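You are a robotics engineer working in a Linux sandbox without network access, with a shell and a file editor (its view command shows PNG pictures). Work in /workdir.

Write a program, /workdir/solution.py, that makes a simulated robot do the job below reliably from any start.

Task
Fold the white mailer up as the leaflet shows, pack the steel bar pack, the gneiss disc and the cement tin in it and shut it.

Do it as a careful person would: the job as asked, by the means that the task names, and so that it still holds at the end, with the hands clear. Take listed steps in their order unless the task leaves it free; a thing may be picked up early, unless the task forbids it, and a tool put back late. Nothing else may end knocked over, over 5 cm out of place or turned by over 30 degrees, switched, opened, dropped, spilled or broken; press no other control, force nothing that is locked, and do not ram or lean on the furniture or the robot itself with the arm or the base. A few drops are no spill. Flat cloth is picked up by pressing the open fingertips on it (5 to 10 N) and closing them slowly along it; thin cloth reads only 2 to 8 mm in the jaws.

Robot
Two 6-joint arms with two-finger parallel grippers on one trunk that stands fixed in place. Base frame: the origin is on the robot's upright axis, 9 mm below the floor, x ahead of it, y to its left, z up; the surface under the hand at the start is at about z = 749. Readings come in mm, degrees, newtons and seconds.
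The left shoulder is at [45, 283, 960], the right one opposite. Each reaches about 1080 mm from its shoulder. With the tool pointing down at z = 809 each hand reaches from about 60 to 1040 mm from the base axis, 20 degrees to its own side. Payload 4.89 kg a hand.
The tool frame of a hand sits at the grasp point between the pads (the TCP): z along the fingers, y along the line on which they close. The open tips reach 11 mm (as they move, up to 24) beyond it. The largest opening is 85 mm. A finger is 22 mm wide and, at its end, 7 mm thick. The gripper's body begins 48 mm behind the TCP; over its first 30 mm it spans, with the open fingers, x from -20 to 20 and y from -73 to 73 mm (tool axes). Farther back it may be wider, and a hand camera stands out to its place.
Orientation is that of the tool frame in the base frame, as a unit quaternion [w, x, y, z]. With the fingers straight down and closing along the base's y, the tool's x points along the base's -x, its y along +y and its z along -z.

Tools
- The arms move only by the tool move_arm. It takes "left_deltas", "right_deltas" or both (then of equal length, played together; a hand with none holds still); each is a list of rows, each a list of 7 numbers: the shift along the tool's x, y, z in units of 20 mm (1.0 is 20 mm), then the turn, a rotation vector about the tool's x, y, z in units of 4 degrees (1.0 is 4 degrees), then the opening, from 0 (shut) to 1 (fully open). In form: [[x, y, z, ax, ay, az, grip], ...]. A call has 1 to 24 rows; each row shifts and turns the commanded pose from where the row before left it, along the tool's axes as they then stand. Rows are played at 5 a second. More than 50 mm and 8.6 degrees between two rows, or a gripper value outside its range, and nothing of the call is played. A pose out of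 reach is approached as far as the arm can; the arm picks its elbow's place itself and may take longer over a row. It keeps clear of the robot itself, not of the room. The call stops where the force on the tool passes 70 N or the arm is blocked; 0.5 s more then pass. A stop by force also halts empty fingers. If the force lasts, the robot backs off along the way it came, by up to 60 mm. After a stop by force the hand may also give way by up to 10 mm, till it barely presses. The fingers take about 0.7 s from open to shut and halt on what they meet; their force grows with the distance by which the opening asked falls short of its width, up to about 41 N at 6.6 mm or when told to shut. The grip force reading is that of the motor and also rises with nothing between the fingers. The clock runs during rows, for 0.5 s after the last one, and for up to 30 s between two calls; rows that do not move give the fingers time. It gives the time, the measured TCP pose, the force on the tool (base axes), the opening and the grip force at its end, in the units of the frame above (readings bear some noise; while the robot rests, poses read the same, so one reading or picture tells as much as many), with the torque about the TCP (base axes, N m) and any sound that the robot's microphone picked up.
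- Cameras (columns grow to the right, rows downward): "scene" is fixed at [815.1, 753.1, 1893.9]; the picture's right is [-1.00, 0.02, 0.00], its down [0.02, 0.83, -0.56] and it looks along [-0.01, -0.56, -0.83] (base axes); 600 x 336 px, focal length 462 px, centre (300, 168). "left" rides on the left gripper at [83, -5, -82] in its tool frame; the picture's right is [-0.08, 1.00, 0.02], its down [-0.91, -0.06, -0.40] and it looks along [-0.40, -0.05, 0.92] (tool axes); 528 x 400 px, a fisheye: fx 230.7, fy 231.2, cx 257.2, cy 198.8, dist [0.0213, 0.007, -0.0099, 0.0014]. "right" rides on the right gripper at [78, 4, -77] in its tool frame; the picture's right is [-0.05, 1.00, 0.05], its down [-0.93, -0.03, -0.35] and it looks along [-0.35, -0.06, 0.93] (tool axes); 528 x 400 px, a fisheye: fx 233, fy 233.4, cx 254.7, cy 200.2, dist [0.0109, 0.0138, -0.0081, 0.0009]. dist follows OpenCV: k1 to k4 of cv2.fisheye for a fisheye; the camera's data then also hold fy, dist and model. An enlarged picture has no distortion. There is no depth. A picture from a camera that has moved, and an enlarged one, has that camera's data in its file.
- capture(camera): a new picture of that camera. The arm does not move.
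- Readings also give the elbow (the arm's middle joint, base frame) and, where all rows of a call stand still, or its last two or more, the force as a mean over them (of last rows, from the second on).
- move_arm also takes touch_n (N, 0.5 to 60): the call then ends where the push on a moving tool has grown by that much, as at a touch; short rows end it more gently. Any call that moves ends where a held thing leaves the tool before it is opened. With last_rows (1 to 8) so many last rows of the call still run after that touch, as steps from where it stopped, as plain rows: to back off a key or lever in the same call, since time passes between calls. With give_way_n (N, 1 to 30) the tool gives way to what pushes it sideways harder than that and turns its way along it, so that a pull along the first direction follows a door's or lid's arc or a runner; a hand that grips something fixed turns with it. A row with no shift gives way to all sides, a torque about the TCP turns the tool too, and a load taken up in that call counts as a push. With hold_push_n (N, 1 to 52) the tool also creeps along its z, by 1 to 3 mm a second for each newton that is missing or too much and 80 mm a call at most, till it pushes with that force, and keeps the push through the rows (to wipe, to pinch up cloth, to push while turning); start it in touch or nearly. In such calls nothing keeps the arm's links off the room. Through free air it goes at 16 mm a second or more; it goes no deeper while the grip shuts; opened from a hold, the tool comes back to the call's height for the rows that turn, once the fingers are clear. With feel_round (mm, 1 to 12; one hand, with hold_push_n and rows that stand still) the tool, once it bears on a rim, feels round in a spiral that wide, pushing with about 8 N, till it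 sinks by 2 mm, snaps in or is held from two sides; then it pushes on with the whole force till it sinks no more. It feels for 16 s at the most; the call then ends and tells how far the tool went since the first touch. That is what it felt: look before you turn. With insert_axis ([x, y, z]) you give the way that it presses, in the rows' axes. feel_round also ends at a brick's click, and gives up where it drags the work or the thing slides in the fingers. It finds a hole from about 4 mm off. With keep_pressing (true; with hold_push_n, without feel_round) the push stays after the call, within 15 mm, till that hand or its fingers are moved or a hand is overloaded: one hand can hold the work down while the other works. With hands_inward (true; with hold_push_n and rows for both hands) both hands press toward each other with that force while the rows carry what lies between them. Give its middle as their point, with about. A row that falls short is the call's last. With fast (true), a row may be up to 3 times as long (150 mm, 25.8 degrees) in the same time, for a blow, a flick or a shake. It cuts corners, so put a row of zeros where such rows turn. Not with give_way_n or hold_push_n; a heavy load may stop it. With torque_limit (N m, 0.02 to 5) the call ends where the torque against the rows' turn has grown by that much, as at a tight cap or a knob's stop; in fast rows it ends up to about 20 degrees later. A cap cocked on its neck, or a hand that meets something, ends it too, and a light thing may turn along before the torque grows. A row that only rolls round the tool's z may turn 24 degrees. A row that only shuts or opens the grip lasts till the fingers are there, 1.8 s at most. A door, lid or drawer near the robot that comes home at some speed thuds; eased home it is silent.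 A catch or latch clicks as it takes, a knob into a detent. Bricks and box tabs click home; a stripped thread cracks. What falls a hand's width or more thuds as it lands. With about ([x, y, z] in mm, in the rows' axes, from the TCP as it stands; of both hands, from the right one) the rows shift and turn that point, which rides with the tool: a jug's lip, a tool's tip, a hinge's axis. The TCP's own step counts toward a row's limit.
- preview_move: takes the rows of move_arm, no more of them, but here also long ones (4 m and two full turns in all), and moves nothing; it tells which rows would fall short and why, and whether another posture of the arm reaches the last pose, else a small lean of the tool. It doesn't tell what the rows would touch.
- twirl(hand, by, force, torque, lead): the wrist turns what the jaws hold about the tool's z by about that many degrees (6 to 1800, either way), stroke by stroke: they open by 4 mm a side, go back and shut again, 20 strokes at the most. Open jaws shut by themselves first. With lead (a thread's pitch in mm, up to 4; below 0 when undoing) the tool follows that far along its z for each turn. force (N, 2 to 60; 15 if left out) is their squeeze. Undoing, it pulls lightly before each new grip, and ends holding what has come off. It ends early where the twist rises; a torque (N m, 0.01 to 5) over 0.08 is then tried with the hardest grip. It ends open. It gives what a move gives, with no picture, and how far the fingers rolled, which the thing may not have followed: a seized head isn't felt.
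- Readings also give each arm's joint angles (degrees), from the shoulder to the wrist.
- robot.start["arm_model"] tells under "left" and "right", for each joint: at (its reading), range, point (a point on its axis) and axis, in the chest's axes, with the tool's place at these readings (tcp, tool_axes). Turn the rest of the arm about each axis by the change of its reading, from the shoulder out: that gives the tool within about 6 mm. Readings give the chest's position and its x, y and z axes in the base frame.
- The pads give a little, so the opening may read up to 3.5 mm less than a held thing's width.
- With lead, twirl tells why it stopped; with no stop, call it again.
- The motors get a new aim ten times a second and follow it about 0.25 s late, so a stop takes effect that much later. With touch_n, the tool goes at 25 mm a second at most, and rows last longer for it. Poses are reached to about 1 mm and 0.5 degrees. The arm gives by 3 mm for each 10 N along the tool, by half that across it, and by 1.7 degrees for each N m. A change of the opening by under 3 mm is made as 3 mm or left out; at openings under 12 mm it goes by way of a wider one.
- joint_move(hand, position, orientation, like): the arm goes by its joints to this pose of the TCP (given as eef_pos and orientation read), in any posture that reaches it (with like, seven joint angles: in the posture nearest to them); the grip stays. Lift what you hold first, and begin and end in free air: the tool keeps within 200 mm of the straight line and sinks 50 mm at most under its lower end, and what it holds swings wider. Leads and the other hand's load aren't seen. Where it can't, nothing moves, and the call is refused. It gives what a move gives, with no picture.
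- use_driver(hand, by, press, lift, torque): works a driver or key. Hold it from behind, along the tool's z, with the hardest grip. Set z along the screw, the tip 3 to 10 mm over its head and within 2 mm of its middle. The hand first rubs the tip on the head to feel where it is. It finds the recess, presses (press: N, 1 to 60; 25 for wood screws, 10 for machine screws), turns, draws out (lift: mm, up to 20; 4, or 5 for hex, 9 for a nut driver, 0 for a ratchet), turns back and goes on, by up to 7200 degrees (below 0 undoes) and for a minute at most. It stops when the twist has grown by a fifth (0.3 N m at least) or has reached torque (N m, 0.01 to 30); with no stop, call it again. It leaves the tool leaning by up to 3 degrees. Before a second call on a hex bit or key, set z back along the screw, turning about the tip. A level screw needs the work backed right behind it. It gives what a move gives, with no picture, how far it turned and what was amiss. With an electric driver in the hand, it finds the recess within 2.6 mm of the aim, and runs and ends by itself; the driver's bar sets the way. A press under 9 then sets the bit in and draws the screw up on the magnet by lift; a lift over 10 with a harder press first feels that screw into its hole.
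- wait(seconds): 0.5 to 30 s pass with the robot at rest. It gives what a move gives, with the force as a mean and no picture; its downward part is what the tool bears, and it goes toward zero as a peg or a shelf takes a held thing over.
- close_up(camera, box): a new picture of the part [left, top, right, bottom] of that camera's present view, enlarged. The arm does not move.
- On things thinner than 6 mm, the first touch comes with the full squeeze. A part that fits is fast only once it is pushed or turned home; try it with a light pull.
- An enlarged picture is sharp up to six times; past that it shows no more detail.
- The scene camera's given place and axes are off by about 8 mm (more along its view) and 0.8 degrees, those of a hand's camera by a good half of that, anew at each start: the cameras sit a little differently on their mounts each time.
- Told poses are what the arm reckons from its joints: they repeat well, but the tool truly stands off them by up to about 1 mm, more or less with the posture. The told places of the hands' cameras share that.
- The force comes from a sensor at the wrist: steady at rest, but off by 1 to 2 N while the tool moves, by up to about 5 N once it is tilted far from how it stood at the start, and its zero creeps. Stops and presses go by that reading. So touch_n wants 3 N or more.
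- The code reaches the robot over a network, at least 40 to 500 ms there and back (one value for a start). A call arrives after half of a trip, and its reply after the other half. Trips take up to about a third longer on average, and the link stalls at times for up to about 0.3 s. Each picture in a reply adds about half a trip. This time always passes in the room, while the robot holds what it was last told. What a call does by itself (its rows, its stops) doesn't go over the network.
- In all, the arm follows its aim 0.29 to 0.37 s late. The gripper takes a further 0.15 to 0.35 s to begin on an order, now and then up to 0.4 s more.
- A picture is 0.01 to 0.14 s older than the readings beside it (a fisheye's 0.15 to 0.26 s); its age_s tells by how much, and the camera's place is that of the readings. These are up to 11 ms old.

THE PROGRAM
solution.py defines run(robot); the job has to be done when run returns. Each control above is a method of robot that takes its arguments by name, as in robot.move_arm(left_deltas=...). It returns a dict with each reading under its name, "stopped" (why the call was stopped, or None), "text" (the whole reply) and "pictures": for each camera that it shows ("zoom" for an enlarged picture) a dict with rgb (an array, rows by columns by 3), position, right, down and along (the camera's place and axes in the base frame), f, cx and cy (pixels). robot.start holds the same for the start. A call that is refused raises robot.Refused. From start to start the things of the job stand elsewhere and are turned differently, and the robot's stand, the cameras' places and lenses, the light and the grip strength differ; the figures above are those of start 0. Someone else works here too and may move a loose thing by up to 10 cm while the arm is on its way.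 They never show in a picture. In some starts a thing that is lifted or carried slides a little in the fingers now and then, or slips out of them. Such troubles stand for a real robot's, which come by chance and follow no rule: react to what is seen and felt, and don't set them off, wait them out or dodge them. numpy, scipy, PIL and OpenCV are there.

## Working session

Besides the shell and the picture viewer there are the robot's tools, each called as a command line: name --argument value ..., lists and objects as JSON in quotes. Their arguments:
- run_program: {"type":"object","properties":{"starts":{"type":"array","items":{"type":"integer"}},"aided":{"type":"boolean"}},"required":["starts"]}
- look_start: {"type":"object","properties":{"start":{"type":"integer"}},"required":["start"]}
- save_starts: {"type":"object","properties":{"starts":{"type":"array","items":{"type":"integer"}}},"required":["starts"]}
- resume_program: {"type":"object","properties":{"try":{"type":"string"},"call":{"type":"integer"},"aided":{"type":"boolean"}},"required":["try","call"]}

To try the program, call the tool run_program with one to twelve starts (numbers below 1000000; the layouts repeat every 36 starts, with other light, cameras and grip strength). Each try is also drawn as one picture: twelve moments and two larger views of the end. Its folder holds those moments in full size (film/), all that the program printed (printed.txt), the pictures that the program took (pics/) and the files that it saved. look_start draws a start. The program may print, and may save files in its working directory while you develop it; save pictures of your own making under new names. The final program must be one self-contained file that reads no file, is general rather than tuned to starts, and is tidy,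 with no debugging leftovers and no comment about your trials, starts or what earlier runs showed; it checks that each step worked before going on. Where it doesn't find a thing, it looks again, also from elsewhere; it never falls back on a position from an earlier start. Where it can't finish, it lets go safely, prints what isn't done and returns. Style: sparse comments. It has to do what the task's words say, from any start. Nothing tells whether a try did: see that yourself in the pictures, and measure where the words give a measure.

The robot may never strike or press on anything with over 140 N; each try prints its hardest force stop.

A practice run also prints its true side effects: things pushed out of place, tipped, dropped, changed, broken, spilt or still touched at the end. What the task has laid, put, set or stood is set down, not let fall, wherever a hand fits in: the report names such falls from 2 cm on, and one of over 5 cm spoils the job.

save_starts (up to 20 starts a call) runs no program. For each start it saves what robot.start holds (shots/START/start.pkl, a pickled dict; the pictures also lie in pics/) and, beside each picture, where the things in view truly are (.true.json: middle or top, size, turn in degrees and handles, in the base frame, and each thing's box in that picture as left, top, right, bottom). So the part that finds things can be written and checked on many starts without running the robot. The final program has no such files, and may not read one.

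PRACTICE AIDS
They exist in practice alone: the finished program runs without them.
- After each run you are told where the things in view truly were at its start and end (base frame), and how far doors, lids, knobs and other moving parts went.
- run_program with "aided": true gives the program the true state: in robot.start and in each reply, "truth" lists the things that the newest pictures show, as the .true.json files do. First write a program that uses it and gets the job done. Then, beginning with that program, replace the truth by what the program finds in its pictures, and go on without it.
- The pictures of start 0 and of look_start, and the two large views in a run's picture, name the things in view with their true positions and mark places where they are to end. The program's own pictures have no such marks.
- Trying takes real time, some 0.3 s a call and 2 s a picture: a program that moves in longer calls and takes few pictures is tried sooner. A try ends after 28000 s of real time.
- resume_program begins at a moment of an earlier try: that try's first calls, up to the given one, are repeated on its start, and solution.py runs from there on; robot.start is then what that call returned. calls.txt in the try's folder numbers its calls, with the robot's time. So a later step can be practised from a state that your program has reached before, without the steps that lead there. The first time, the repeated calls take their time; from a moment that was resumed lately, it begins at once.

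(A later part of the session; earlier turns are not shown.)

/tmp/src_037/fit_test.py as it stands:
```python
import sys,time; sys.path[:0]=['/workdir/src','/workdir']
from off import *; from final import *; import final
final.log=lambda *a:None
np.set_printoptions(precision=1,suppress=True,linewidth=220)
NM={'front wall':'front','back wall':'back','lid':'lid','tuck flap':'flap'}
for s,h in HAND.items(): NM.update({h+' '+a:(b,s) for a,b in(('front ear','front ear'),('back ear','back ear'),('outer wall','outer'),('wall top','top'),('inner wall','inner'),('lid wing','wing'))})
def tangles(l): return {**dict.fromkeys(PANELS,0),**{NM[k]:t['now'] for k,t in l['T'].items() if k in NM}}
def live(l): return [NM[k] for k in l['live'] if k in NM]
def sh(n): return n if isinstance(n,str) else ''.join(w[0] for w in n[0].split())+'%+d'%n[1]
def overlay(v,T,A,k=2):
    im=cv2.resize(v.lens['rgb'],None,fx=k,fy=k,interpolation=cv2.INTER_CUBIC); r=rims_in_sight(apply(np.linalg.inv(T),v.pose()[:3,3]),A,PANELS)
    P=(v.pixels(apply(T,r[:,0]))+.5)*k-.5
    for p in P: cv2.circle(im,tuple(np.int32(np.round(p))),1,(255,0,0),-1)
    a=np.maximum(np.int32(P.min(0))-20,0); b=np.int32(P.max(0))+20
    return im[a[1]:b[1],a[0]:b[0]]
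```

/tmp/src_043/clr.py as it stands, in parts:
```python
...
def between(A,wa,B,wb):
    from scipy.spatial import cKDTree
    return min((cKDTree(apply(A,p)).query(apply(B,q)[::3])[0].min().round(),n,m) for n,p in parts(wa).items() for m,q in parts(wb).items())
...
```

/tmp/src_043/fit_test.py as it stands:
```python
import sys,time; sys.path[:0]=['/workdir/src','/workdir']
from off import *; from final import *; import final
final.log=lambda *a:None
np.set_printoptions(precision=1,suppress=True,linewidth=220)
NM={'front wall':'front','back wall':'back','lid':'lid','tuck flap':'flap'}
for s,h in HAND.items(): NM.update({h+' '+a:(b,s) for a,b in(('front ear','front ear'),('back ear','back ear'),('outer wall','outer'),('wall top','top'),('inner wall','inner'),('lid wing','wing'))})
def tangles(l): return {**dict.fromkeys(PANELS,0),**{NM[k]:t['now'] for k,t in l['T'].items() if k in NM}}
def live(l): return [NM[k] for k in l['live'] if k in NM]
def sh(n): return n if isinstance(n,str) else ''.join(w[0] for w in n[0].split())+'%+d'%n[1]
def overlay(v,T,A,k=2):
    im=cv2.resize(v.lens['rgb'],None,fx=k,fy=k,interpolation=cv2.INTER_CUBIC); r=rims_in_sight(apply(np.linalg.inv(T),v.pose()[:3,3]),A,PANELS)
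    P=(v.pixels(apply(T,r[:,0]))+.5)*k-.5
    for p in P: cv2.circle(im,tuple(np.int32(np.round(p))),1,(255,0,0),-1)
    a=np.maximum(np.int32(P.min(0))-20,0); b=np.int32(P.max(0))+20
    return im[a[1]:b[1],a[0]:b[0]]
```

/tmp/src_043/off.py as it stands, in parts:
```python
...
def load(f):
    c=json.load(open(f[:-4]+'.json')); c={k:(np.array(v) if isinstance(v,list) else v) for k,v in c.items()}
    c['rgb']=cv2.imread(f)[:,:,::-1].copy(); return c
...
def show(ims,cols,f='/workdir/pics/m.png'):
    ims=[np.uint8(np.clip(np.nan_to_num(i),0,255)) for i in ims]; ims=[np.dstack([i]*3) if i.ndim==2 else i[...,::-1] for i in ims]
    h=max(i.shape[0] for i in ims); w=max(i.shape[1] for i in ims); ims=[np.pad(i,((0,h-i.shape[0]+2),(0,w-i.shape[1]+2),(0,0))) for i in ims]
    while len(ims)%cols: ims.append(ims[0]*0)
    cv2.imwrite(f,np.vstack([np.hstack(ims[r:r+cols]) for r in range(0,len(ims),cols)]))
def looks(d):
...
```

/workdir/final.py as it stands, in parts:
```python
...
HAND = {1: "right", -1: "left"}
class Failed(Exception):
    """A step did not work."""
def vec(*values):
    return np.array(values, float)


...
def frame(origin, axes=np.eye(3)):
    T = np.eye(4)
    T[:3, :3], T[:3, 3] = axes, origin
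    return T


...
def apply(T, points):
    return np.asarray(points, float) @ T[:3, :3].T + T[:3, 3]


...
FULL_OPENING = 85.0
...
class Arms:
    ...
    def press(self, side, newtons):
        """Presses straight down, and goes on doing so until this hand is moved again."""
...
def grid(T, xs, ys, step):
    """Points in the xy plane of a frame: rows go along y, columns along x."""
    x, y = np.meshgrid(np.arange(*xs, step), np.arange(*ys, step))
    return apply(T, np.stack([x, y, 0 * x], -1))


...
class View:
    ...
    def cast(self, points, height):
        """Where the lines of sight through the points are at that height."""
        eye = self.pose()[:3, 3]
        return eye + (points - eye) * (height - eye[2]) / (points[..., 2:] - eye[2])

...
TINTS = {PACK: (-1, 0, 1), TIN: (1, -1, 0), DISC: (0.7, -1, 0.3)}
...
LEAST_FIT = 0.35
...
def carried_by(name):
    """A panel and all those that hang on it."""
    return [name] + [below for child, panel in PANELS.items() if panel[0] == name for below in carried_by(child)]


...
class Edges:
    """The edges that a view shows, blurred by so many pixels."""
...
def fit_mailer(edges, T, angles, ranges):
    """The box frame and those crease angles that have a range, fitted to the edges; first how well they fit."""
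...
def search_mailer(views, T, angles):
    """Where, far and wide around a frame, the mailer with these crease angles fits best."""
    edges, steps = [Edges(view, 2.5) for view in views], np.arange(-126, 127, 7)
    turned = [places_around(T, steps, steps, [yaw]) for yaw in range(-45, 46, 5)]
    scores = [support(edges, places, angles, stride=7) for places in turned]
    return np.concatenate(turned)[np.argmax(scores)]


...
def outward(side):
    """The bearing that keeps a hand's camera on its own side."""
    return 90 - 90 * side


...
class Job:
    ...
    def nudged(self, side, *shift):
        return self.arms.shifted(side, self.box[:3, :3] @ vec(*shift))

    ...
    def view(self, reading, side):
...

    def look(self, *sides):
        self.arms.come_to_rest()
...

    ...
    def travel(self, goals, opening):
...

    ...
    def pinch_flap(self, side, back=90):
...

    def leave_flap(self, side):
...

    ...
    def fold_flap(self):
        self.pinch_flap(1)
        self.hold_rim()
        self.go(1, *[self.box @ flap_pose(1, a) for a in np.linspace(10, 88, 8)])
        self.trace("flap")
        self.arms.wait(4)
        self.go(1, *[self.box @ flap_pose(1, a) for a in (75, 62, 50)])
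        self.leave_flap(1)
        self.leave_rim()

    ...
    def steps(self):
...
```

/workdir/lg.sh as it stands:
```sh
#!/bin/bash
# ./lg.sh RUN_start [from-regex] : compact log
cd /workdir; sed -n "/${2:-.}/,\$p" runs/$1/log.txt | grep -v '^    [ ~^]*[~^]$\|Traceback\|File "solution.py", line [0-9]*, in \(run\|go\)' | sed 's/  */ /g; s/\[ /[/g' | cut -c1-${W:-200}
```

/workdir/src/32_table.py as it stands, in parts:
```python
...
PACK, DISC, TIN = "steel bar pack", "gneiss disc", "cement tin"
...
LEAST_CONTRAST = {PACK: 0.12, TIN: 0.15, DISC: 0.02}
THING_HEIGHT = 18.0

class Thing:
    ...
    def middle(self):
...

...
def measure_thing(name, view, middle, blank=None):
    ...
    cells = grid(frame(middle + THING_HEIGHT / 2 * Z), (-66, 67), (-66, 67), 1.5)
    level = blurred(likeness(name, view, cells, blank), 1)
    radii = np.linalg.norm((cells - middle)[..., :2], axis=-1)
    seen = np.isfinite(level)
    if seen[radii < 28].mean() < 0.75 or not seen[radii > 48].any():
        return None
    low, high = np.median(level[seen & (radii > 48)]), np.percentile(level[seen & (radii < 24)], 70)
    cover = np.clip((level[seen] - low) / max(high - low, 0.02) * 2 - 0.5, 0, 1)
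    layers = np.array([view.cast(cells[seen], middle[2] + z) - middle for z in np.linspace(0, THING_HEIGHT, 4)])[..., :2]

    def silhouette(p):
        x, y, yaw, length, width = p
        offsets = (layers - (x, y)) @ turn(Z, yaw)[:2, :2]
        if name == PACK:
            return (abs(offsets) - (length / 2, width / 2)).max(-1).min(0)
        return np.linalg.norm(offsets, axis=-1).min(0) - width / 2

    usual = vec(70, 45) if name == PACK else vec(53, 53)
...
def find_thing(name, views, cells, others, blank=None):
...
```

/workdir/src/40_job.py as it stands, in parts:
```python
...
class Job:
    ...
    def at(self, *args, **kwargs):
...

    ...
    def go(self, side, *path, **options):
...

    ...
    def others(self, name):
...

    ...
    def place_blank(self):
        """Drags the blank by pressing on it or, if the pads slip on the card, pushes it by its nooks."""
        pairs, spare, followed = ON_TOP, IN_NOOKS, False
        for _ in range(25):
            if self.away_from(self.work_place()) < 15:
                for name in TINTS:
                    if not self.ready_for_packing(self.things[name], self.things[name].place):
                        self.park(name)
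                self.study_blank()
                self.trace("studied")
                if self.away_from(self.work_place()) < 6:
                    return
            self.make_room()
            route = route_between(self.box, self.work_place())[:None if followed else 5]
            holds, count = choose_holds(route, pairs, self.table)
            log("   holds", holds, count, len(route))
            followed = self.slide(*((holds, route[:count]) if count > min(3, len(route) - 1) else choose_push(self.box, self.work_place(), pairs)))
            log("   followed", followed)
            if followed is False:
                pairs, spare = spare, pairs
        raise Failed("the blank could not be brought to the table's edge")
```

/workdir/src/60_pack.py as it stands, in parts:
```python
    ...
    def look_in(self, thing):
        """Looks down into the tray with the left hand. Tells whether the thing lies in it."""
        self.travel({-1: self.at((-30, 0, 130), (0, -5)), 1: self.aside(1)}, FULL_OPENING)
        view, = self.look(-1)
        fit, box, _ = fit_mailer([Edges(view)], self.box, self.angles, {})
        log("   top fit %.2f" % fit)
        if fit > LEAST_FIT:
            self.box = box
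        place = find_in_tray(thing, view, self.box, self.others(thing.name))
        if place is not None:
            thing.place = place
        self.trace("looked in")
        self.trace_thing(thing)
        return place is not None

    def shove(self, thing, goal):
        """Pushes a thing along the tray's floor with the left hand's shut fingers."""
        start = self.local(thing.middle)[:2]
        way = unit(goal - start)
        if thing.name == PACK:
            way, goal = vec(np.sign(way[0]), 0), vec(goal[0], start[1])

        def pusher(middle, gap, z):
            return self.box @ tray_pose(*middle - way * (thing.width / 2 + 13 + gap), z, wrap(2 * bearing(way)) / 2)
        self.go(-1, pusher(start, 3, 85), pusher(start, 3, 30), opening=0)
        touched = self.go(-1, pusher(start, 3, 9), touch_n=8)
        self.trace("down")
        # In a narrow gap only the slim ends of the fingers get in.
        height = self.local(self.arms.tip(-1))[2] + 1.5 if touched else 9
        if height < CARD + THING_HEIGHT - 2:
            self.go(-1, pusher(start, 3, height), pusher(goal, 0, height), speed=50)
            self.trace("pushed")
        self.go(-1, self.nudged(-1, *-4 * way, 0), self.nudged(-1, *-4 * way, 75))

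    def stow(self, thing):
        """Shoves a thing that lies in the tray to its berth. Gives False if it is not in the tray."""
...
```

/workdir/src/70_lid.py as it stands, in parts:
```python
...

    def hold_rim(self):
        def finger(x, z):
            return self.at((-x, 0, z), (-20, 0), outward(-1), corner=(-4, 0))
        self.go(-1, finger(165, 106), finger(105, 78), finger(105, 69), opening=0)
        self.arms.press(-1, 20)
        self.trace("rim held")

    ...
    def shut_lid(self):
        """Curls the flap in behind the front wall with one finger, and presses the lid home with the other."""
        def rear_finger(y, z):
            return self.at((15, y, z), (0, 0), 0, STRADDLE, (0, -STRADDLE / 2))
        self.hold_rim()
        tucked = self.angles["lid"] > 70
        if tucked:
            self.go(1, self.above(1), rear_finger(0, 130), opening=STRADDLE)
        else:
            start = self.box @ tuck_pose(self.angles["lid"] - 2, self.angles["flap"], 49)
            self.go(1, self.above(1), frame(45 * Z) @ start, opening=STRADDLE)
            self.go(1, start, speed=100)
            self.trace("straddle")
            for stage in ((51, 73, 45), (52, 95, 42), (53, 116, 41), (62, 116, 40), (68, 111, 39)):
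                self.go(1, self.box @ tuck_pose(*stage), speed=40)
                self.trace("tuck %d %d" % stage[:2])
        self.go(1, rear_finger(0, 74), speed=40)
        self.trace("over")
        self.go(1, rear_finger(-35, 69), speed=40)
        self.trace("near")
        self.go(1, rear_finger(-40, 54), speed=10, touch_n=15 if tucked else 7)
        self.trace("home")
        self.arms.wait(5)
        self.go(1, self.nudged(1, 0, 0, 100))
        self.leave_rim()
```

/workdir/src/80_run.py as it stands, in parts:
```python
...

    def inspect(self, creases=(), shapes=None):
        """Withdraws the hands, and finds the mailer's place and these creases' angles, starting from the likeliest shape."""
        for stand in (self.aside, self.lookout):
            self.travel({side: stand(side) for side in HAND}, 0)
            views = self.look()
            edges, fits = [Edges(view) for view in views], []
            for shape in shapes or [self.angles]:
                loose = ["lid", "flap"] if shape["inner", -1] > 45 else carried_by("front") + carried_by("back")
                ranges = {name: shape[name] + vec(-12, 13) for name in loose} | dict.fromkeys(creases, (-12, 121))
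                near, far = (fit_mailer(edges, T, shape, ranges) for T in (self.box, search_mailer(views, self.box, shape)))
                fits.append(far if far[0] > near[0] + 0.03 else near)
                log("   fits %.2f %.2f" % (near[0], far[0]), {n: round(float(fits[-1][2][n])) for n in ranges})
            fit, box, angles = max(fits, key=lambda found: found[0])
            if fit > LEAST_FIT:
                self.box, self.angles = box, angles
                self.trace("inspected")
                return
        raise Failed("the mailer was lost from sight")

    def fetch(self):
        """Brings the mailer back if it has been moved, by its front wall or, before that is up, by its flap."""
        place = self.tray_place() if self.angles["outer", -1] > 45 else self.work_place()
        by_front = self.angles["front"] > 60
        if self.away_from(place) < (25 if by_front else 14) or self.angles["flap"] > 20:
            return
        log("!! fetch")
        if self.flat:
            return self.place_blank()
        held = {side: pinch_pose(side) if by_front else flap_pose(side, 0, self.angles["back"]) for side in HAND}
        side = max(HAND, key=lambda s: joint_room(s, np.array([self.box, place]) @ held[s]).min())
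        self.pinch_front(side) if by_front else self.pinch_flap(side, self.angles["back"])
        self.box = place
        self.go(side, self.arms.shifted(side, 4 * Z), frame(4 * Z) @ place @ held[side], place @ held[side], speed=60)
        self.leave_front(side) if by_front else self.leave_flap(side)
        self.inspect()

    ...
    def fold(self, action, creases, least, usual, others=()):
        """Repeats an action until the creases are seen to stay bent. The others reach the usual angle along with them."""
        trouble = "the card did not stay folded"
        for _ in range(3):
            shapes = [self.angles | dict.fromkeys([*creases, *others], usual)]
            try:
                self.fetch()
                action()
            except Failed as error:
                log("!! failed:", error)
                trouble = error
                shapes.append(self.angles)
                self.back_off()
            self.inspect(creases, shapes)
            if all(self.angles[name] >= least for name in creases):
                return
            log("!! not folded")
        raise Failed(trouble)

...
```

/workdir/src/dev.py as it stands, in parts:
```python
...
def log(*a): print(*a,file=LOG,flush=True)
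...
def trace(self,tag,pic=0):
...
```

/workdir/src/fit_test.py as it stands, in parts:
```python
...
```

View /workdir/pics/m.png

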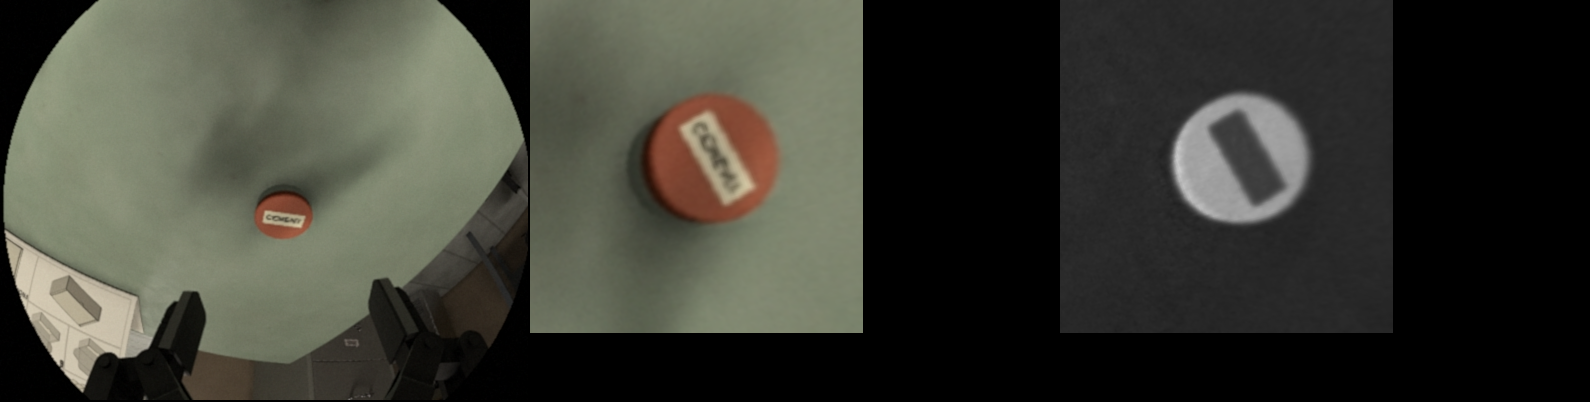

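```bash
cd /workdir && W=130 ./lg.sh 047_start53 '^-- 10' | sed '/^-- 12/q' | grep -v 'spot\|top fit'; cat > /tmp/a.py <<'E'
import sys; sys.path[:0]=['/workdir/src']
from fit_test import *
import os
for d in sorted(glob.glob('/workdir/runs/04[347]_start*')):
    L=looks(os.path.basename(d)); o=[]
    l=[l for l in L if l['tag']=='look_in']
    if not l: continue
    l=l[-1]
    for n in TINTS:
        t=l['T'][n]; o.append((np.round(apply(np.linalg.inv(l['true']),t['centre'])).astype(int).tolist(),t.get('tilt'),int(t['size'][1])))
    print(os.path.basename(d),*o)
E
python3 /tmp/a.py
```

```text
-- 10 packing the steel bar pack
 thing steel bar pack err [1. -1.4] size [65.3 44.3] [69. 44. 17.] yaw err 1
 >> 268 touch
268 541.9 set down l[-224 -70 182] e0 w85 F[1 0 1] r[27 6 9] e0 w44 F[-1 0 1] box [-1 -1 1 0] bw=89 fw=90 lfe=90 liw=88 low=90 lwt
275 551.8 looked in l[-29 0 143] e0 w85 F[1 1 0] r[223 -72 183] e2 w85 F[0 0 0] box [0 -1 0 0] bw=89 fw=90 lfe=90 liw=88 low=90 lw
 thing steel bar pack err [0.5 -1.3] size [65.3 45. ] [69. 44. 17.] yaw err 1
277 557.4 down l[67 7 9] e0 w0 F[0 0 -1] r[223 -72 183] e1 w85 F[-1 -1 0] box [0 -1 0 0] bw=89 fw=90 lfe=90 liw=88 low=90 lwt=92 l
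278 560.1 pushed l[-22 7 9] e1 w0 F[1 0 0] r[223 -72 183] e1 w85 F[0 0 0] box [-19 -1 -1 0] bw=89 fw=90 lfe=90 liw=88 low=90 lwt=9
283 566.8 looked in l[-30 -1 143] e0 w85 F[0 0 0] r[223 -71 183] e2 w85 F[0 0 -1] box [-19 -1 -1 0] bw=89 fw=90 lfe=90 liw=88 low=
 thing steel bar pack err [0.8 -1.7] size [65.3 45. ] [69. 44. 17.] yaw err -1
 fits 0.40 0.62 {'lid': 0, 'flap': 3}
288 571.5 inspected l[-201 -72 170] e0 w0 F[1 0 0] r[238 -70 171] e1 w0 F[0 0 -1] box [-1 -1 0 0] fw=90 liw=88 low=90 lwt=92 riw=9
== state 11 call 288
-- 11 packing the gneiss disc
 thing gneiss disc err [-1.2 -1.4] size [49. 49.] [52. 52. 17.] 
 >> 299 touch
299 596.7 set down l[-223 -70 182] e0 w85 F[0 1 0] r[27 -17 10] e0 w51 F[0 0 1] box [-1 -1 0 0] bw=89 fw=90 low=90 lwt=92 riw=91 r
 in tray 0.58
306 605.8 looked in l[-29 -2 143] e1 w85 F[-1 0 0] r[223 -72 183] e1 w85 F[0 0 0] box [-1 -1 0 0] bw=89 fw=90 liw=88 low=90 lwt=92
 thing gneiss disc err [0.8 -1.4] size [49. 51.6] [52. 52. 17.] 
 >> 308 touch
308 611.0 down l[-14 -12 23] e0 w0 F[0 0 1] r[222 -72 183] e0 w85 F[0 1 0] box [-1 -1 0 0] bw=89 fw=90 liw=88 low=90 lwt=92 riw=91
 in tray 0.47
313 615.4 looked in l[-30 0 143] e1 w85 F[-1 1 0] r[224 -70 182] e0 w85 F[0 0 0] box [0 -1 0 0] bw=89 fw=90 liw=88 low=90 lwt=92 r
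 thing gneiss disc err [0.5 -1.9] size [49. 51.6] [52. 52. 17.] 
 >> 315 touch
315 620.5 down l[-13 -11 22] e0 w0 F[0 1 1] r[224 -70 182] e0 w85 F[0 0 0] box [0 -1 0 0] bw=89 fw=90 liw=88 low=90 lwt=92 riw=91 
 in tray 0.56
320 624.9 looked in l[-30 -1 143] e1 w85 F[0 1 0] r[223 -69 182] e1 w85 F[0 0 -1] box [-1 -1 0 0] bw=89 fw=90 liw=88 low=90 lwt=92
 thing gneiss disc err [0.3 -1.2] size [49. 51.6] [52. 52. 17.] 
 >> 322 touch
322 630.0 down l[-14 -12 23] e0 w0 F[1 1 1] r[223 -69 182] e0 w85 F[0 0 -1] box [-1 -1 0 0] bw=89 fw=90 liw=88 low=90 lwt=92 riw=9
 in tray 0.5
327 634.4 looked in l[-30 -1 143] e0 w85 F[0 0 0] r[223 -71 182] e1 w85 F[0 0 0] box [-1 -1 -1 0] bw=89 fw=90 liw=88 low=90 lwt=92
 thing gneiss disc err [0.8 -1.6] size [49. 51.6] [52. 52. 17.] 
 >> 329 touch
329 639.6 down l[-15 -11 22] e0 w0 F[0 0 2] r[223 -71 182] e0 w85 F[0 0 -1] box [-1 -1 -1 0] bw=89 fw=90 liw=88 low=90 lwt=92 riw=
 in tray 0.58
334 644.0 looked in l[-29 -2 143] e1 w85 F[0 0 0] r[224 -69 182] e1 w85 F[-1 1 0] box [0 -1 0 0] bw=89 fw=90 liw=88 low=90 lwt=92 
 thing gneiss disc err [0.5 -0.9] size [49. 51.6] [52. 52. 17.] 
 fits 0.64 0.64 {'lid': 0, 'flap': 1}
339 648.7 inspected l[-221 -71 168] e2 w0 F[1 0 0] r[220 -69 170] e0 w0 F[0 0 0] box [-1 -1 0 0] fw=90 liw=88 low=90 lwt=92 riw=91
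== state 12 call 339
-- 12 packing the cement tin
043_start1 ([-53, 5, 11], 0, 48) ([19, 26, 12], 0, 50) ([53, -21, 12], 0, 55)
043_start14 ([-56, 5, 13], 0, 43) ([17, 27, 12], 0, 52) ([50, -21, 12], 0, 56)
043_start29 ([-51, 5, 11], 0, 49) ([10, 30, 12], 0, 54) ([29, -22, 12], 0, 54)
044_start0 ([-55, 5, 12], 0, 46) ([24, 29, 12], 0, 54) ([54, -22, 13], 0, 52)
044_start12 ([-56, 6, 12], 0, 44) ([-310, 199, 9], 0, 48) ([188, -5, 9], 0, 51)
044_start34 ([-55, 3, 11], 0, 45) ([19, 27, 11], 0, 56) ([53, -20, 11], 0, 50)
044_start35 ([-55, 4, 11], 0, 48) ([14, 26, 11], 0, 55) ([52, -17, 12], 0, 57)
044_start6 ([-55, 5, 11], 0, 48) ([18, 26, 11], 0, 56) ([52, -22, 12], 0, 55)
044_start7 ([-55, 7, 12], 0, 45) ([19, 25, 13], 0, 51) ([54, -20, 12], 0, 53)
047_start12 ([-57, 4, 12], 0, 44) ([22, 26, 12], 0, 48) ([53, -20, 12], 0, 51)
047_start2 ([-55, 3, 12], 0, 43) ([19, 27, 13], 0, 55) ([52, -19, 13], 0, 51)
047_start27 ([-55, 5, 11], 0, 46) ([18, 24, 12], 0, 55) ([53, -19, 12], 0, 52)
047_start41 ([-56, 2, 12], 0, 48) ([16, 28, 12], 0, 51) ([47, -19, 11], 0, 58)
047_start53 ([-42, 5, 12], 0, 44) ([14, 24, 21], 25, 49) ([28, -19, 12], 0, 52)
047_start66 ([-45, 4, 12], 0, 46) ([23, 26, 12], 0, 54) ([50, -20, 13], 0, 50)
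```

```bash
cd /workdir
for s in 27 2 12 66 41 53; do echo "== $s"; W=120 ./lg.sh 047_start$s '^-- 1 ' | sed '/^-- 2 /q' | grep 'holds\|slid\|followed\|studied\|touch\|park' | sed 's/holds //; s/[{}(),:]//g; s/ e[0-9]* w0//g' | tr '\n' '|' | sed 's/followed True|/T\n/g; s/followed False|/F\n/g; s/followed None|/N\n/g'; echo; done
```

```text
== 27
 park steel bar pack -1 0 0 [-740.3 55.4 0. ]| >> 29 touch| park gneiss disc -1 180 0 [-840.5 94.9 0. ]| >> 42 touch| 1 'top' 270 -1 'top' 90 5 5| 52 89.6 slid l[3 195 2] F[0 4 8] r[-1 -71 3] F[0 3 8] box [1 6 0 0] | T
 1 'top' 315 -1 'top' 135 42 42| >> 68 touch| 68 118.1 slid l[-95 151 3] F[0 0 0] r[100 -31 3] F[0 0 1] box [12 19 2 0] | F
 1 'front' 1 -1 'wing' -1 5 5| >> 82 touch| 82 132.9 slid l[-141 135 0] F[1 -2 3] r[175 -80 0] F[1 1 0] box [1 -1 0 0] | F
 1 'top' 270 -1 'top' 90 5 5| 96 149.6 slid l[2 192 2] F[-3 0 9] r[-1 -70 3] F[2 2 6] box [6 2 3 0] | T
 1 'top' 0 -1 'top' 180 19 19|111 172.1 slid l[-134 63 2] F[1 2 9] r[133 62 3] F[-1 3 6] box [12 8 8 0] | T
 1 'top' 0 -1 'top' 180 5 5|125 186.8 slid l[-134 63 3] F[1 3 9] r[132 42 3] F[-2 3 6] box [-4 -8 -3 0] | F
141 202.9 studied l[-171 51 170] F[-1 0 0] r[169 50 171] F[0 0 -1] box [0 0 0 0] |
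== 2
 park steel bar pack 1 0 0 [-59.9 398.9 0. ]| >> 29 touch| park cement tin 1 180 0 [-179.9 478.9 0. ]| >> 42 touch| 1 'top' 180 -1 'top' 0 5 5| 52 86.1 slid l[130 61 3] F[3 -2 10] r[-129 58 4] F[1 -2 7] box [0 -5 0 0] | T
 1 'top' 90 -1 'top' 270 36 44| 69 121.4 slid l[0 -68 3] F[-5 1 14] r[-1 193 3] F[4 0 7] box [-32 -19 -28 0] | T
 1 'top' 0 -1 'top' 180 17 17| 84 144.8 slid l[-134 63 3] F[1 3 11] r[134 61 3] F[0 3 9] box [-12 1 -7 0] | T
100 160.2 studied l[-170 49 169] F[0 -1 0] r[170 51 171] F[0 0 0] box [0 0 0 0] | 1 'top' 0 -1 'top' 180 5 5|108 171.1 slid l[-133 63 3] F[2 3 11] r[133 61 3] F[0 3 9] box [-2 2 0 0] | T
124 186.6 studied l[-171 51 169] F[0 0 0] r[170 51 171] F[0 0 0] box [0 0 0 0] |
== 12
 park steel bar pack 1 0 0 [-101.8 279.2 0. ]| >> 29 touch| park gneiss disc 1 180 0 [-100.6 99.2 0. ]| >> 42 touch| 1 'top' 0 -1 'top' 180 5 5| 52 86.2 slid l[-131 63 2] F[-2 1 4] r[126 60 3] F[-5 3 9] box [-9 8 0 0] | T
 1 'top' 0 -1 'top' 180 9 9| 66 102.6 slid l[-131 64 2] F[0 3 5] r[128 61 3] F[0 6 10] box [-6 8 2 0] | T
 park cement tin -1 330 -40 [-821.4 214.6 0. ]| >> 84 touch| 97 146.1 studied l[-171 49 169] F[0 0 0] r[170 49 170] F[0 1 0] box [0 0 0 0] |
== 66
 park cement tin 1 180 0 [-120.8 476.9 0. ]| park gneiss disc -1 180 0 [-820.1 75.7 0. ]| >> 42 touch| 1 'top' 180 -1 'top' 0 5 5| 52 98.2 slid l[132 57 3] F[2 1 10] r[-129 62 3] F[3 -1 9] box [5 0 0 0] | T
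 1 'top' 270 -1 'top' 90 44 56| 70 139.8 slid l[5 192 3] F[-4 -2 9] r[3 -69 3] F[6 1 16] box [49 10 26 0] | T
 1 'top' 0 -1 'top' 180 21 21| 85 165.4 slid l[-133 63 3] F[0 2 9] r[133 61 3] F[0 2 8] box [14 7 9 0] | T
 1 'top' 0 -1 'top' 180 5 5| 99 181.8 slid l[-133 62 3] F[0 3 9] r[131 40 3] F[1 3 10] box [-3 -10 -3 0] | F
115 198.7 studied l[-171 50 170] F[0 0 0] r[169 51 171] F[1 0 1] box [1 0 0 0] |
== 41
 park steel bar pack 1 0 0 [-116.7 361.5 0. ]| >> 29 touch| park gneiss disc 1 180 0 [-115.4 81.5 0. ]| >> 42 touch| 1 'top' 45 -1 'top' 225 5 5| 52 94.3 slid l[-94 -27 2] F[-2 3 8] r[94 149 3] F[3 -4 9] box [-13 7 -3 0] | T
 1 'top' 45 -1 'top' 225 16 16| 67 117.6 slid l[-95 -33 2] F[1 3 8] r[95 158 3] F[0 5 8] box [-47 38 -44 0] | F
 1 'wing' 1 -1 'front' -1 5 5| 81 136.7 slid l[-170 -73 -1] F[-1 3 5] r[127 129 0] F[2 -4 8] box [1 2 -1 0] | T
 1 'wing' 1 -1 'front' -1 11 12| >> 95 touch| 95 152.8 slid l[-171 -73 -1] F[0 -1 3] r[134 135 0] F[0 0 1] box [1 2 0 0] | F
 1 'top' 45 -1 'top' 225 5 5|109 170.2 slid l[-97 -32 2] F[-2 3 8] r[95 153 3] F[3 -4 10] box [-10 3 -8 0] | F
 1 'wing' 1 -1 'front' -1 5 5|123 189.3 slid l[-172 -75 -1] F[-2 3 7] r[130 133 0] F[4 -4 9] box [0 3 -1 0] | T
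 1 'wing' 1 -1 'wing' -1 8 8|137 209.2 slid l[-128 137 -1] F[0 3 6] r[129 136 0] F[0 3 5] box [-6 4 0 0] | T
153 227.3 studied l[-172 51 170] F[0 0 0] r[169 48 170] F[0 0 0] box [-1 -1 -1 0] |
== 53
 park steel bar pack 1 0 0 [-204.8 255.4 0. ]| >> 35 touch| park gneiss disc 1 180 0 [-184.9 55.3 0. ]| >> 48 touch| 1 'top' 45 -1 'top' 225 5 5| 58 103.3 slid l[-96 -32 3] F[-2 3 6] r[96 151 3] F[3 -2 7] box [-8 7 -2 0] | T
 1 'top' 0 -1 'top' 180 8 8| 72 123.0 slid l[-129 65 3] F[0 2 5] r[129 58 3] F[1 4 8] box [-10 8 -7 0] | T
 park cement tin -1 345 -40 [-964.8 236.1 0. ]|103 173.9 studied l[-171 49 171] F[0 0 0] r[171 49 171] F[0 0 0] box [0 -1 0 0] | 1 'top' 0 -1 'top' 180 5 5|111 188.0 slid l[-129 64 3] F[0 3 6] r[129 60 3] F[0 4 7] box [-3 3 -2 0] | T
127 206.8 studied l[-171 50 171] F[0 0 0] r[169 50 170] F[0 0 -1] box [-1 0 0 0] |
```

```bash
cd /workdir && cat > /tmp/e.py <<'E'
import sys; sys.path.insert(0,'/workdir'); from ed import *
sub('src/70_lid.py',
("""            return self.at((-x, 0, z), (-20, 0), outward(-1), corner=(-4, 0))
        self.go(-1, finger(165, 106), finger(105, 78), finger(105, 69), opening=0)
        self.arms.press(-1, 20)""",
"""            return self.at((-x, 0, z), (-20, 0), outward(-1), FULL_OPENING, (-4, 0))
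        self.go(-1, fingers(165, 106), fingers(105, 78), fingers(105, 69), opening=FULL_OPENING)
        self.arms.press(-1, 25)"""),
("""    def hold_rim(self):
        def finger(x, z):""","""    def hold_rim(self):
        \"\"\"The left hand presses on the left wall with spread fingers, so that the tray neither slides nor turns.\"\"\"
        def fingers(x, z):"""),
("((51, 73, 45), (52, 95, 42), (53, 116, 41), (62, 116, 40), (68, 111, 39))","((56, 66, 49), (55, 82, 48), (53, 98, 47), (53, 116, 46), (62, 116, 43), (68, 111, 39))"))
sub('src/40_job.py',("[:None if followed else 5]","[:24 if followed else 5]"))
E
python3 /tmp/e.py; cat > /tmp/a.py <<'E'
import sys,re,os; sys.path[:0]=['/workdir/src']
from fit_test import *
from multiprocessing import Pool
class J(Job):
    def __init__(s): pass
ST=list(J().steps())
def one(d):
    out=[]; L=looks(d); calls={int(k):int(n) for k,n in re.findall(r'== state (\d+) call (\d+)',open(f'/workdir/runs/{d}/log.txt').read())}
    for k,(name,f) in enumerate(ST):
        if getattr(f,'func',None) is None or f.func.__name__!='fold' or k+1 not in calls: continue
        _,creases,least,usual,*others=f.args; others=others[0] if others else []
        before=pickle.load(open(f'/workdir/runs/{d}/state_{k}.pkl','rb'))['angles']
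        row=[]
        for n in (calls[k+1],calls[k]):
            l=[l for l in L if l['n']<=n and l['tag']=='inspect']
            if not l: row.append('-'); continue
            l=l[-1]; E=[Edges(v) for v in l['V']]; r=[]
            for shape in (before|dict.fromkeys([*creases,*others],usual),before):
                loose = ["lid", "flap"] if shape["inner", -1] > 45 else carried_by("front") + carried_by("back")
                ranges = {name: shape[name] + vec(-12, 13) for name in loose} | dict.fromkeys(creases, (-12, 121))
                fit,T,A=fit_mailer(E,l['true'],shape,ranges); r.append('%2.0f%s'%(fit*100,'+' if all(A[c]>=least for c in creases) else '-'))
            row.append(''.join(r))
        out.append('%d:%s'%(k,'/'.join(row)))
    return d[:3]+d[9:]+' '+' '.join(out)
if __name__=='__main__':
    with Pool(2) as p:
        for o in p.imap(one,['047_start27','047_start2','047_start53','044_start35']): print(o,flush=True)
E
./build.sh; OMP_NUM_THREADS=1 OPENBLAS_NUM_THREADS=1 timeout 550 python3 /tmp/a.py
```

```text
04727 2:75+75+/- 3:73+73+/75-75- 4:60+44-/74-74- 5:68+66+/73-73- 6:59+34-/ 2-68- 8:59+40-/46-60- 13:60+60+/62-62- 14:66+66+/60-60- 15:58+58+/66-66- 16:75+76+/58-58- 17:37+73-/45+76-
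0472 2:73+73+/- 3:70+70+/73-73- 4:71+43-/69-69- 5:65+65+/71-71- 6:57+27-/ 0-65- 8:60+40-/41+57- 13:59+59+/62-62- 14:65+65+/59-59- 15:55+55+/65-65- 16:73+73+/53-53- 17:51+83-/46+73-
04753 2:82+82+/- 3:68+68+/82-82- 4:66+68+/69-69- 5:61+60+/69-69- 6:61+32-/14-62- 8:60+38-/47+61- 13:60+60+/65-65- 14:62+62+/60-60- 15:57+57+/62-62- 16:78+78+/57-57- 17:65+60+/51+78-
04435 2:63+63+/- 3:68+66+/63-63- 4:68+50+/69-69- 5:59+59+/67-67- 6:60+36-/ 3+59- 8:59+39-/47-60- 13:57+57+/59-59- 14:65+65+/57-57- 15:56+56+/65-65- 16:69+69+/54-55- 17:64+62+/39+69-Traceback (most recent call last):
  File "/tmp/e.py", line 2, in <module>
    sub('src/70_lid.py',
    ~~~^^^^^^^^^^^^^^^^^
    ("""            return self.at((-x, 0, z), (-20, 0), outward(-1), corner=(-4, 0))
    ^^^^^^^^^^^^^^^^^^^^^^^^^^^^^^^^^^^^^^^^^^^^^^^^^^^^^^^^^^^^^^^^^^^^^^^^^^^^^^^^^
    ...<8 lines>...
            def fingers(x, z):"""),
            ^^^^^^^^^^^^^^^^^^^^^^^
    ("((51, 73, 45), (52, 95, 42), (53, 116, 41), (62, 116, 40), (68, 111, 39))","((56, 66, 49), (55, 82, 48), (53, 98, 47), (53, 116, 46), (62, 116, 43), (68, 111, 39))"))
    ^^^^^^^^^^^^^^^^^^^^^^^^^^^^^^^^^^^^^^^^^^^^^^^^^^^^^^^^^^^^^^^^^^^^^^^^^^^^^^^^^^^^^^^^^^^^^^^^^^^^^^^^^^^^^^^^^^^^^^^^^^^^^^^^^^^^^^^^^^^^^^^^^^^^^^^^^^^^^^^^^^^^^^^^
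  File "/workdir/ed.py", line 2, in sub
    p='/workdir/src/'+p; s=open(p).read()
                           ~~~~^^^
FileNotFoundError: [Errno 2] No such file or directory: '/workdir/src/src/70_lid.py'
```

```bash
cd /workdir && sed -i "s#'src/#'#" /tmp/e.py && python3 /tmp/e.py && cat > /tmp/e2.py <<'E'
import sys; sys.path.insert(0,'/workdir'); from ed import *
between('80_run.py','    def inspect(','    def fetch(','''    def locate(self, views, shapes, creases=None):
        """Fits the likeliest shape to the views; with creases, also their angles and those of all loose panels."""
        edges, fits = [Edges(view) for view in views], []
        for shape in shapes:
            loose = ["lid", "flap"] if shape["inner", -1] > 45 else carried_by("front") + carried_by("back")
            ranges = {} if creases is None else {name: shape[name] + vec(-12, 13) for name in loose} | dict.fromkeys(creases, (-12, 121))
            near, far = (fit_mailer(edges, T, shape, ranges) for T in (self.box, search_mailer(views, self.box, shape)))
            fits.append(far if far[0] > near[0] + 0.03 else near)
            log("   fits %.2f %.2f" % (near[0], far[0]), {n: round(float(fits[-1][2][n])) for n in ranges})
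        fit, box, angles = max(fits, key=lambda found: found[0])
        if fit > LEAST_FIT:
            self.box, self.angles = box, angles
        return fit > LEAST_FIT

    def inspect(self, creases=(), *other_shapes):
        """Withdraws the hands, and finds the mailer's place and these creases' angles."""
        for stand in (self.aside, self.lookout):
            self.travel({side: stand(side) for side in HAND}, 0)
            if self.locate(self.look(), [*other_shapes, self.angles], creases):
                self.trace("inspected")
                return
        raise Failed("the mailer was lost from sight")

''')
sub('80_run.py',("""            shapes = [self.angles | dict.fromkeys([*creases, *others], usual)]
""",""),("""                shapes.append(self.angles)
""",""),("self.inspect(creases, shapes)","self.inspect(creases, self.angles | dict.fromkeys([*creases, *others], usual))"))
sub('60_pack.py',("""        view, = self.look(-1)
        fit, box, _ = fit_mailer([Edges(view)], self.box, self.angles, {})
        log("   top fit %.2f" % fit)
        if fit > LEAST_FIT:
            self.box = box
""","""        view, = self.look(-1)
        self.locate([view], [self.angles])
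"""),
("""        self.go(-1, pusher(start, 3, 85), pusher(start, 3, 30), opening=0)
""","""        self.pinch_flap(1)
        self.go(-1, pusher(start, 3, 85), pusher(start, 3, 30), opening=0)
"""),
("""self.nudged(-1, *-4 * way, 75))
""","""self.nudged(-1, *-4 * way, 75))
        self.leave_flap(1)
"""),
("Pushes a thing along the tray's floor with the left hand's shut fingers.","Pushes a thing along the tray's floor with the left hand's shut fingers, while the right hand holds the mailer."))
sub('32_table.py',("""    layers = np.array([view.cast(cells[seen], middle[2] + z) - middle for z in np.linspace(0, THING_HEIGHT, 4)])[..., :2]
""","""    heights = np.linspace(TIN_LID_FROM * (name == TIN), THING_HEIGHT, 4)
    layers = np.array([view.cast(cells[seen], middle[2] + z) - middle for z in heights])[..., :2]
"""),("THING_HEIGHT = 18.0","THING_HEIGHT, TIN_LID_FROM = 18.0, 10.0"))
E
python3 /tmp/e2.py; ./build.sh; cat > /tmp/a.py <<'E'
import sys,re,os; sys.path[:0]=['/workdir/src']
from fit_test import *
from multiprocessing import Pool
class J(Job):
    def __init__(s): pass
def one(d):
    out=[]; L=looks(d); A=pickle.load(open(f'/workdir/runs/{d}/state_10.pkl','rb'))['angles']
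    for l in L:
        if l['tag']=='look_in':
            j=J(); j.box=l['box']; j.angles=A; t=time.time(); ok=j.locate(l['V'],[A]); b=np.linalg.inv(j.box)@l['true']; b0=np.linalg.inv(l['box'])@l['true']
            if abs(b0[:2,3]).max()>3 or abs(b[:2,3]).max()>2.5 or not ok: out.append('%s %s->%s %.1fs'%(ok,b0[:2,3],b[:2,3],time.time()-t))
    l=[l for l in L if l['tag']=='pick'][-1]; t=l['T'][TIN]; m=vec(*t['centre'][:2],l['box'][2,3])
    th=find_thing(TIN,l['V'],grid(frame(m),(-180,181),(-180,181),3.),[])
    out.append('tin %s %.1f'%((th.middle-m)[:2],th.width-t['size'][0]))
    return d+' '+' '.join(out)
if __name__=='__main__':
    with Pool(2) as p:
        for o in p.imap(one,['047_start66','047_start41','047_start53','044_start35','043_start29','047_start2']): print(o,flush=True)
E
OMP_NUM_THREADS=1 OPENBLAS_NUM_THREADS=1 timeout 550 python3 /tmp/a.py; cat src/mock_fold.py; grep -n 'def ' src/clr.py src/mock.py
```

```text
047_start66 True [-12.   -0.5]->[ 1.5 -0.6] 0.7s tin [-0.1 -2.3] -1.2
047_start41 True [-4.6 -0.5]->[ 0.9 -0.5] 0.7s tin [-0.1 -0.5] -1.5
047_start53 True [-19.1  -0.7]->[-0.6 -1.2] 0.7s tin [ 0.9 -1.1] -1.5
044_start35 tin [-0.3 -1.3] -1.9
043_start29 False [-1.1 -1.4]->[-1.1 -1.4] 0.7s False [-4.2 -0.6]->[-4.2 -0.6] 0.7s False [-1.2 -1.1]->[-1.2 -1.1] 0.7s False [-1.2 -1.1]->[-1.2 -1.1] 0.7s False [-1.2 -1.1]->[-1.2 -1.1] 0.7s False [-1.2 -1.1]->[-1.2 -1.1] 0.7s False [-1.2 -1.1]->[-1.2 -1.1] 0.7s tin [0.  0.7] -1.9
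047_start2 True [-3.7  0.1]->[-0.7 -0.4] 0.7s tin [-1.   0.1] -1.6
import sys; sys.path[:0]=['/workdir/src']
from mock import *
for i in (map(int,sys.argv[1:]) if sys.argv[1:] else range(36)):
    j=job(i); W=j.work_place()
    j.box=W; j.arms.aim={h:j.aside(h) for h in HAND}; j.arms.rec=[]
    do_steps(j,2,10); do_steps(j,13,99)
    print('%2d'%i,'yaw %.0f u %.0f'%(xyyaw(W)[3],j.station),xyyaw(j.shift)[[0,1,3]],'%.0f %.0f'%(blank_room(W),tray_room(j.box)),j.hand_for(back_room,1),j.hand_for(front_room,-1),bad(j,4)[:330],plate(j),stand(j),armarm(j))
src/clr.py:4:def boxpts(x,y,d,st=3):
src/clr.py:7:def parts(w):
src/clr.py:9:    def add(n,p,z0): p=p.copy(); p[:,2]=z0-p[:,2]; P[n]=np.r_[P.get(n,np.zeros((0,3))),p]
src/clr.py:22:def dist(poly,q):
src/clr.py:28:def clear(T,w=0,angles={},tilt=None,lim=12):
src/clr.py:41:def between(A,wa,B,wb):
src/clr.py:44:def seesaw(a,edge=-80):
src/clr.py:46:def arm_points(side,T):
src/clr.py:55:def armclear(side,box,T,angles={},lim=25):
src/clr.py:64:def armarm(box,A,B):
src/mock.py:8:    def __init__(s,st):
src/mock.py:10:    def pose(s,h): return s.aim[h]
src/mock.py:11:    def width(s,h): return s.opening[h]
src/mock.py:12:    def wait(s,t): pass
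src/mock.py:13:    def force(s,h): return vec(0,0,40 if s.pressing else 7)
src/mock.py:14:    def move(s,paths,speed=200,opening=None,rest=0,**o):
src/mock.py:24:def pinch(j,side,pose): j.go(side,pose,opening=0)
src/mock.py:28:def shove(j,t,goal): _shove(j,t,goal); t.place=j.box@flat_frame(*goal,CARD,-90)
src/mock.py:30:def recover(j,name): raise sys.exc_info()[1]
src/mock.py:32:def do_steps(j,a,b):
src/mock.py:34:def job(i):
src/mock.py:41:def rooms(j):
src/mock.py:48:exec(inspect.getsource(joint_room).replace('def joint_room','def room_parts').replace('np.minimum.reduce([elbow - 15,','np.array([np.where(elbow>15,elbow-15,810.3-np.hypot(r,h)),'))
src/mock.py:50:def rooms(j):
src/mock.py:58:def bad(j,lim=2): 
src/mock.py:60:def sim_place(j,out):
src/mock.py:63:    def pick(name,side,camera,lean):
src/mock.py:67:    def slide(nooks,route):
src/mock.py:73:def plate_gap(h,T):
src/mock.py:74:    def d(p):
src/mock.py:77:def plate(j,lim=20):
src/mock.py:85:def stand(j,lim=45):
src/mock.py:87:    def d(p):
src/mock.py:96:def armarm(j,lim=25):
src/mock.py:102:def tray(j,first,lim=15):
src/mock.py:104:    def d(p):
```

```bash
cd /workdir && grep 'top fit' runs/043_start29/log.txt | tr '\n' ' '; grep -h 'top fit' runs/04[47]*/log.txt | sort | head -5 | tr '\n' ' '; sed -n 20,33p src/mock.py; sed -n 96,111p src/mock.py; cat src/mock_plan.py; python3 src/mock_plan.py 0 2 14 27 29 35 | cut -c1-400;  python3 src/mock_fold.py 0 2 14 27 29 35 | cut -c1-400
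```

```text
   top fit 0.31    top fit 0.30    top fit 0.30    top fit 0.32    top fit 0.31    top fit 0.31    top fit 0.32    top fit 0.35    top fit 0.28    top fit 0.34    top fit 0.56    top fit 0.57    top fit 0.57         for h,p in P.items():
            s.aim[h]=p[-1]
            if opening is not None: s.opening[h]=opening
        return False
def pinch(j,side,pose): j.go(side,pose,opening=0)
Job.pinch=pinch
final.Edges=lambda v:v; final.fit_mailer=lambda e,T,a,r:(1,T,dict(a)); final.search_mailer=lambda v,T,a:T; final.find_in_tray=lambda t,*a:t.place; final.HEIGHT=54
_shove=Job.shove
def shove(j,t,goal): _shove(j,t,goal); t.place=j.box@flat_frame(*goal,CARD,-90)
Job.shove=shove
def recover(j,name): raise sys.exc_info()[1]
Job.recover=recover
def do_steps(j,a,b):
    for n,f in list(j.steps())[a:b]: f()
def armarm(j,lim=25):
    R={}
    for f,l,P,moved in j.arms.rec:
        for A,B in zip(P[1],P[-1]):
            m=clr.armarm(np.eye(4),A,B); k='%s:%d/%s-%s'%(f[:9],l,*m[1:]); R[k]=min(R.get(k,99),m[0])
    return ' '.join('%s %.0f'%(k,R[k]) for k in sorted(R,key=R.get) if R[k]<lim)
def tray(j,first,lim=15):
    R={}; F=panel_frames(clr.TRAY); inv=np.linalg.inv(j.box)
    def d(p):
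        q=apply(inv,p); return min(np.linalg.norm(np.maximum(abs(q-c)-h,0),axis=1).min() for c,h in(((0,62,150),(87,3,91)),((0,66,125),(145,8,45)),((100,0,33),(5,63,33)),((-100,0,33),(5,63,33)),((0,-62,32),(100,2,32))))
    for f,l,P,moved in j.arms.rec[first:]:
        for h in moved:
            for T in P[h]:
                m=min([d(apply(T,GP[0][::2]))]+[d(np.linspace(a,b,12))-r for a,b,r in clr.arm_points(h,T).values()])
                k='%s:%d%s'%(f[:9],l,HAND[h][0]); R[k]=min(R.get(k,99),m)
    return ' '.join('%s/tray %.0f'%(k,R[k]) for k in sorted(R,key=R.get) if R[k]<lim)
import sys,time; sys.path[:0]=['/workdir/src']
from mock import *
for i in (map(int,sys.argv[1:]) if sys.argv[1:] else range(36)):
    j=job(i); out=[]; t0=time.time(); k=999
    try:
        sim_place(j,out); out.append('|'); j.angles.update(clr.TRAY); j.box=j.tray_place(); j.arms.aim={h:j.aside(h) for h in HAND}; k=len(j.arms.rec)
        for n in (PACK,DISC,TIN): j.pack(n)
    except Failed as e: out.append('FAILED '+str(e))
    print(i,' '.join(out),'%.0fs'%(time.time()-t0),'##',bad(j,0),plate(j),stand(j,25),armarm(j),tray(j,k,2.5))
0 Rdisc/0[-309  251] Rtin/0[-332   81] <to0,to180 5> Lpack/-28[-844  310] <to0,to180 4> | Lpack/15[-940  140] Rdisc/15[-200  260] Rtin/15[-200   80] 0s ##     pinch_fla:1673r/tray 0 pinch_fla:1674r/tray 0 pinch:24r/tray 0 leave_fla:1679r/tray 0 leave_fla:1680r/tray 1
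2 Rpack/0[-234  267] Rtin/0[-277  191] <to180,to0 5> <to90,to270 24> <to45,to225 22> | Rpack/15[-60 400] Ldisc/15[-892  228] Rtin/15[-180  480] 0s ##     pinch_fla:1673r/tray 0 pinch_fla:1674r/tray 0 pinch:24r/tray 0 leave_fla:1679r/tray 0 leave_fla:1680r/tray 1
14 Rtin/0[-289  192] Rdisc/0[-343   68] <to0,to180 5> <to0,to180 20> | Lpack/15[-867   58] Rdisc/15[-100  320] Rtin/15[-100  200] 0s ##     pinch_fla:1673r/tray 0 pinch_fla:1674r/tray 0 pinch:24r/tray 0 leave_fla:1679r/tray 0 leave_fla:1680r/tray 1
27 Lpack/0[-366   53] Ldisc/0[-499   40] <to270,to90 5> <to270,to90 24> <to0,to180 19> | Lpack/15[-760   60] Ldisc/15[-860  100] Ltin/15[-960  182] 0s ##     pinch_fla:1673r/tray 0 pinch_fla:1674r/tray 0 pinch:24r/tray 0 leave_fla:1679r/tray 0 leave_fla:1680r/tray 1
29 Lpack/0[-241  298] Ltin/0[-363  274] <to0,to180 5> <to0,to180 24> | Lpack/15[-240  480] Ldisc/15[-862  328] Rtin/15[-120  480] 0s ##   put_in:1641l/stand 18  pinch_fla:1673r/tray 0 pinch_fla:1674r/tray 0 pinch:24r/tray 0 leave_fla:1679r/tray 0 leave_fla:1680r/tray 1
35 Ltin/0[-288  199] Rdisc/0[-199  138] <to0,to180 5> <to0,to180 24> <to0,to180 13> | Lpack/15[-919  151] Rdisc/15[-120  480] Ltin/15[-280  500] 0s ##     pinch_fla:1673r/tray 0 pinch_fla:1674r/tray 0 pinch:24r/tray 0 leave_fla:1679r/tray 0 leave_fla:1680r/tray 1
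 0 yaw -133 u -565 [ 0. 18. 10.] 22 18 1 -1    
 2 yaw -98 u -305 [0. 9. 5.] 10 18 -1 1    
14 yaw -144 u -470 [-10.  27.  15.] 6 15 1 -1    
27 yaw -101 u -285 [ 0. 39.  5.] 8 17 -1 1    
29 yaw -100 u -185 [ 0. 69.  5.] 2 16 -1 1 fold_ears:1467l/near 2 fold_ears:1468l/near 3 raise_fro:1454r.hand/plate -4 raise_fro:1455r.hand/plate 9 raise_bac:1422r.hand/plate 14  
35 yaw -99 u -240 [ 0. 39.  5.] 6 16 -1 1    
```

```bash
cd /workdir && grep 'top fit 0.[23]' runs/04[47]*/log.txt; cat > /tmp/a.py <<'E'
import sys,re,os; sys.path[:0]=['/workdir/src']
from fit_test import *
ims=[]
for d in ('043_start29',):
    L=looks(d); A=pickle.load(open(f'/workdir/runs/{d}/state_10.pkl','rb'))['angles']
    l=[l for l in L if l['tag']=='look_in'][0]; T=tangles(l)
    print({sh(n):(round(A[n]),round(T[n])) for n in A})
    ims.append(overlay(l['V'][0],l['true'],A))
    print(fit_mailer([Edges(l['V'][0])],l['box'],T,{})[0])
show(ims,2)
E
python3 /tmp/a.py
```

```text
runs/047_start53/log.txt:   top fit 0.34
runs/047_start66/log.txt:   top fit 0.28
{'floor': (0, 0), 'front': (90, 90), 'back': (90, 89), 'lid': (0, 1), 'flap': (5, 2), 'fe+1': (90, 90), 'be+1': (90, 90), 'w+1': (5, 0), 'o+1': (90, 90), 't+1': (90, 90), 'i+1': (90, 90), 'fe-1': (83, 90), 'be-1': (100, 90), 'w-1': (3, 0), 'o-1': (89, 90), 't-1': (0, 90), 'i-1': (0, 89)}
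0.6617949649771216
```

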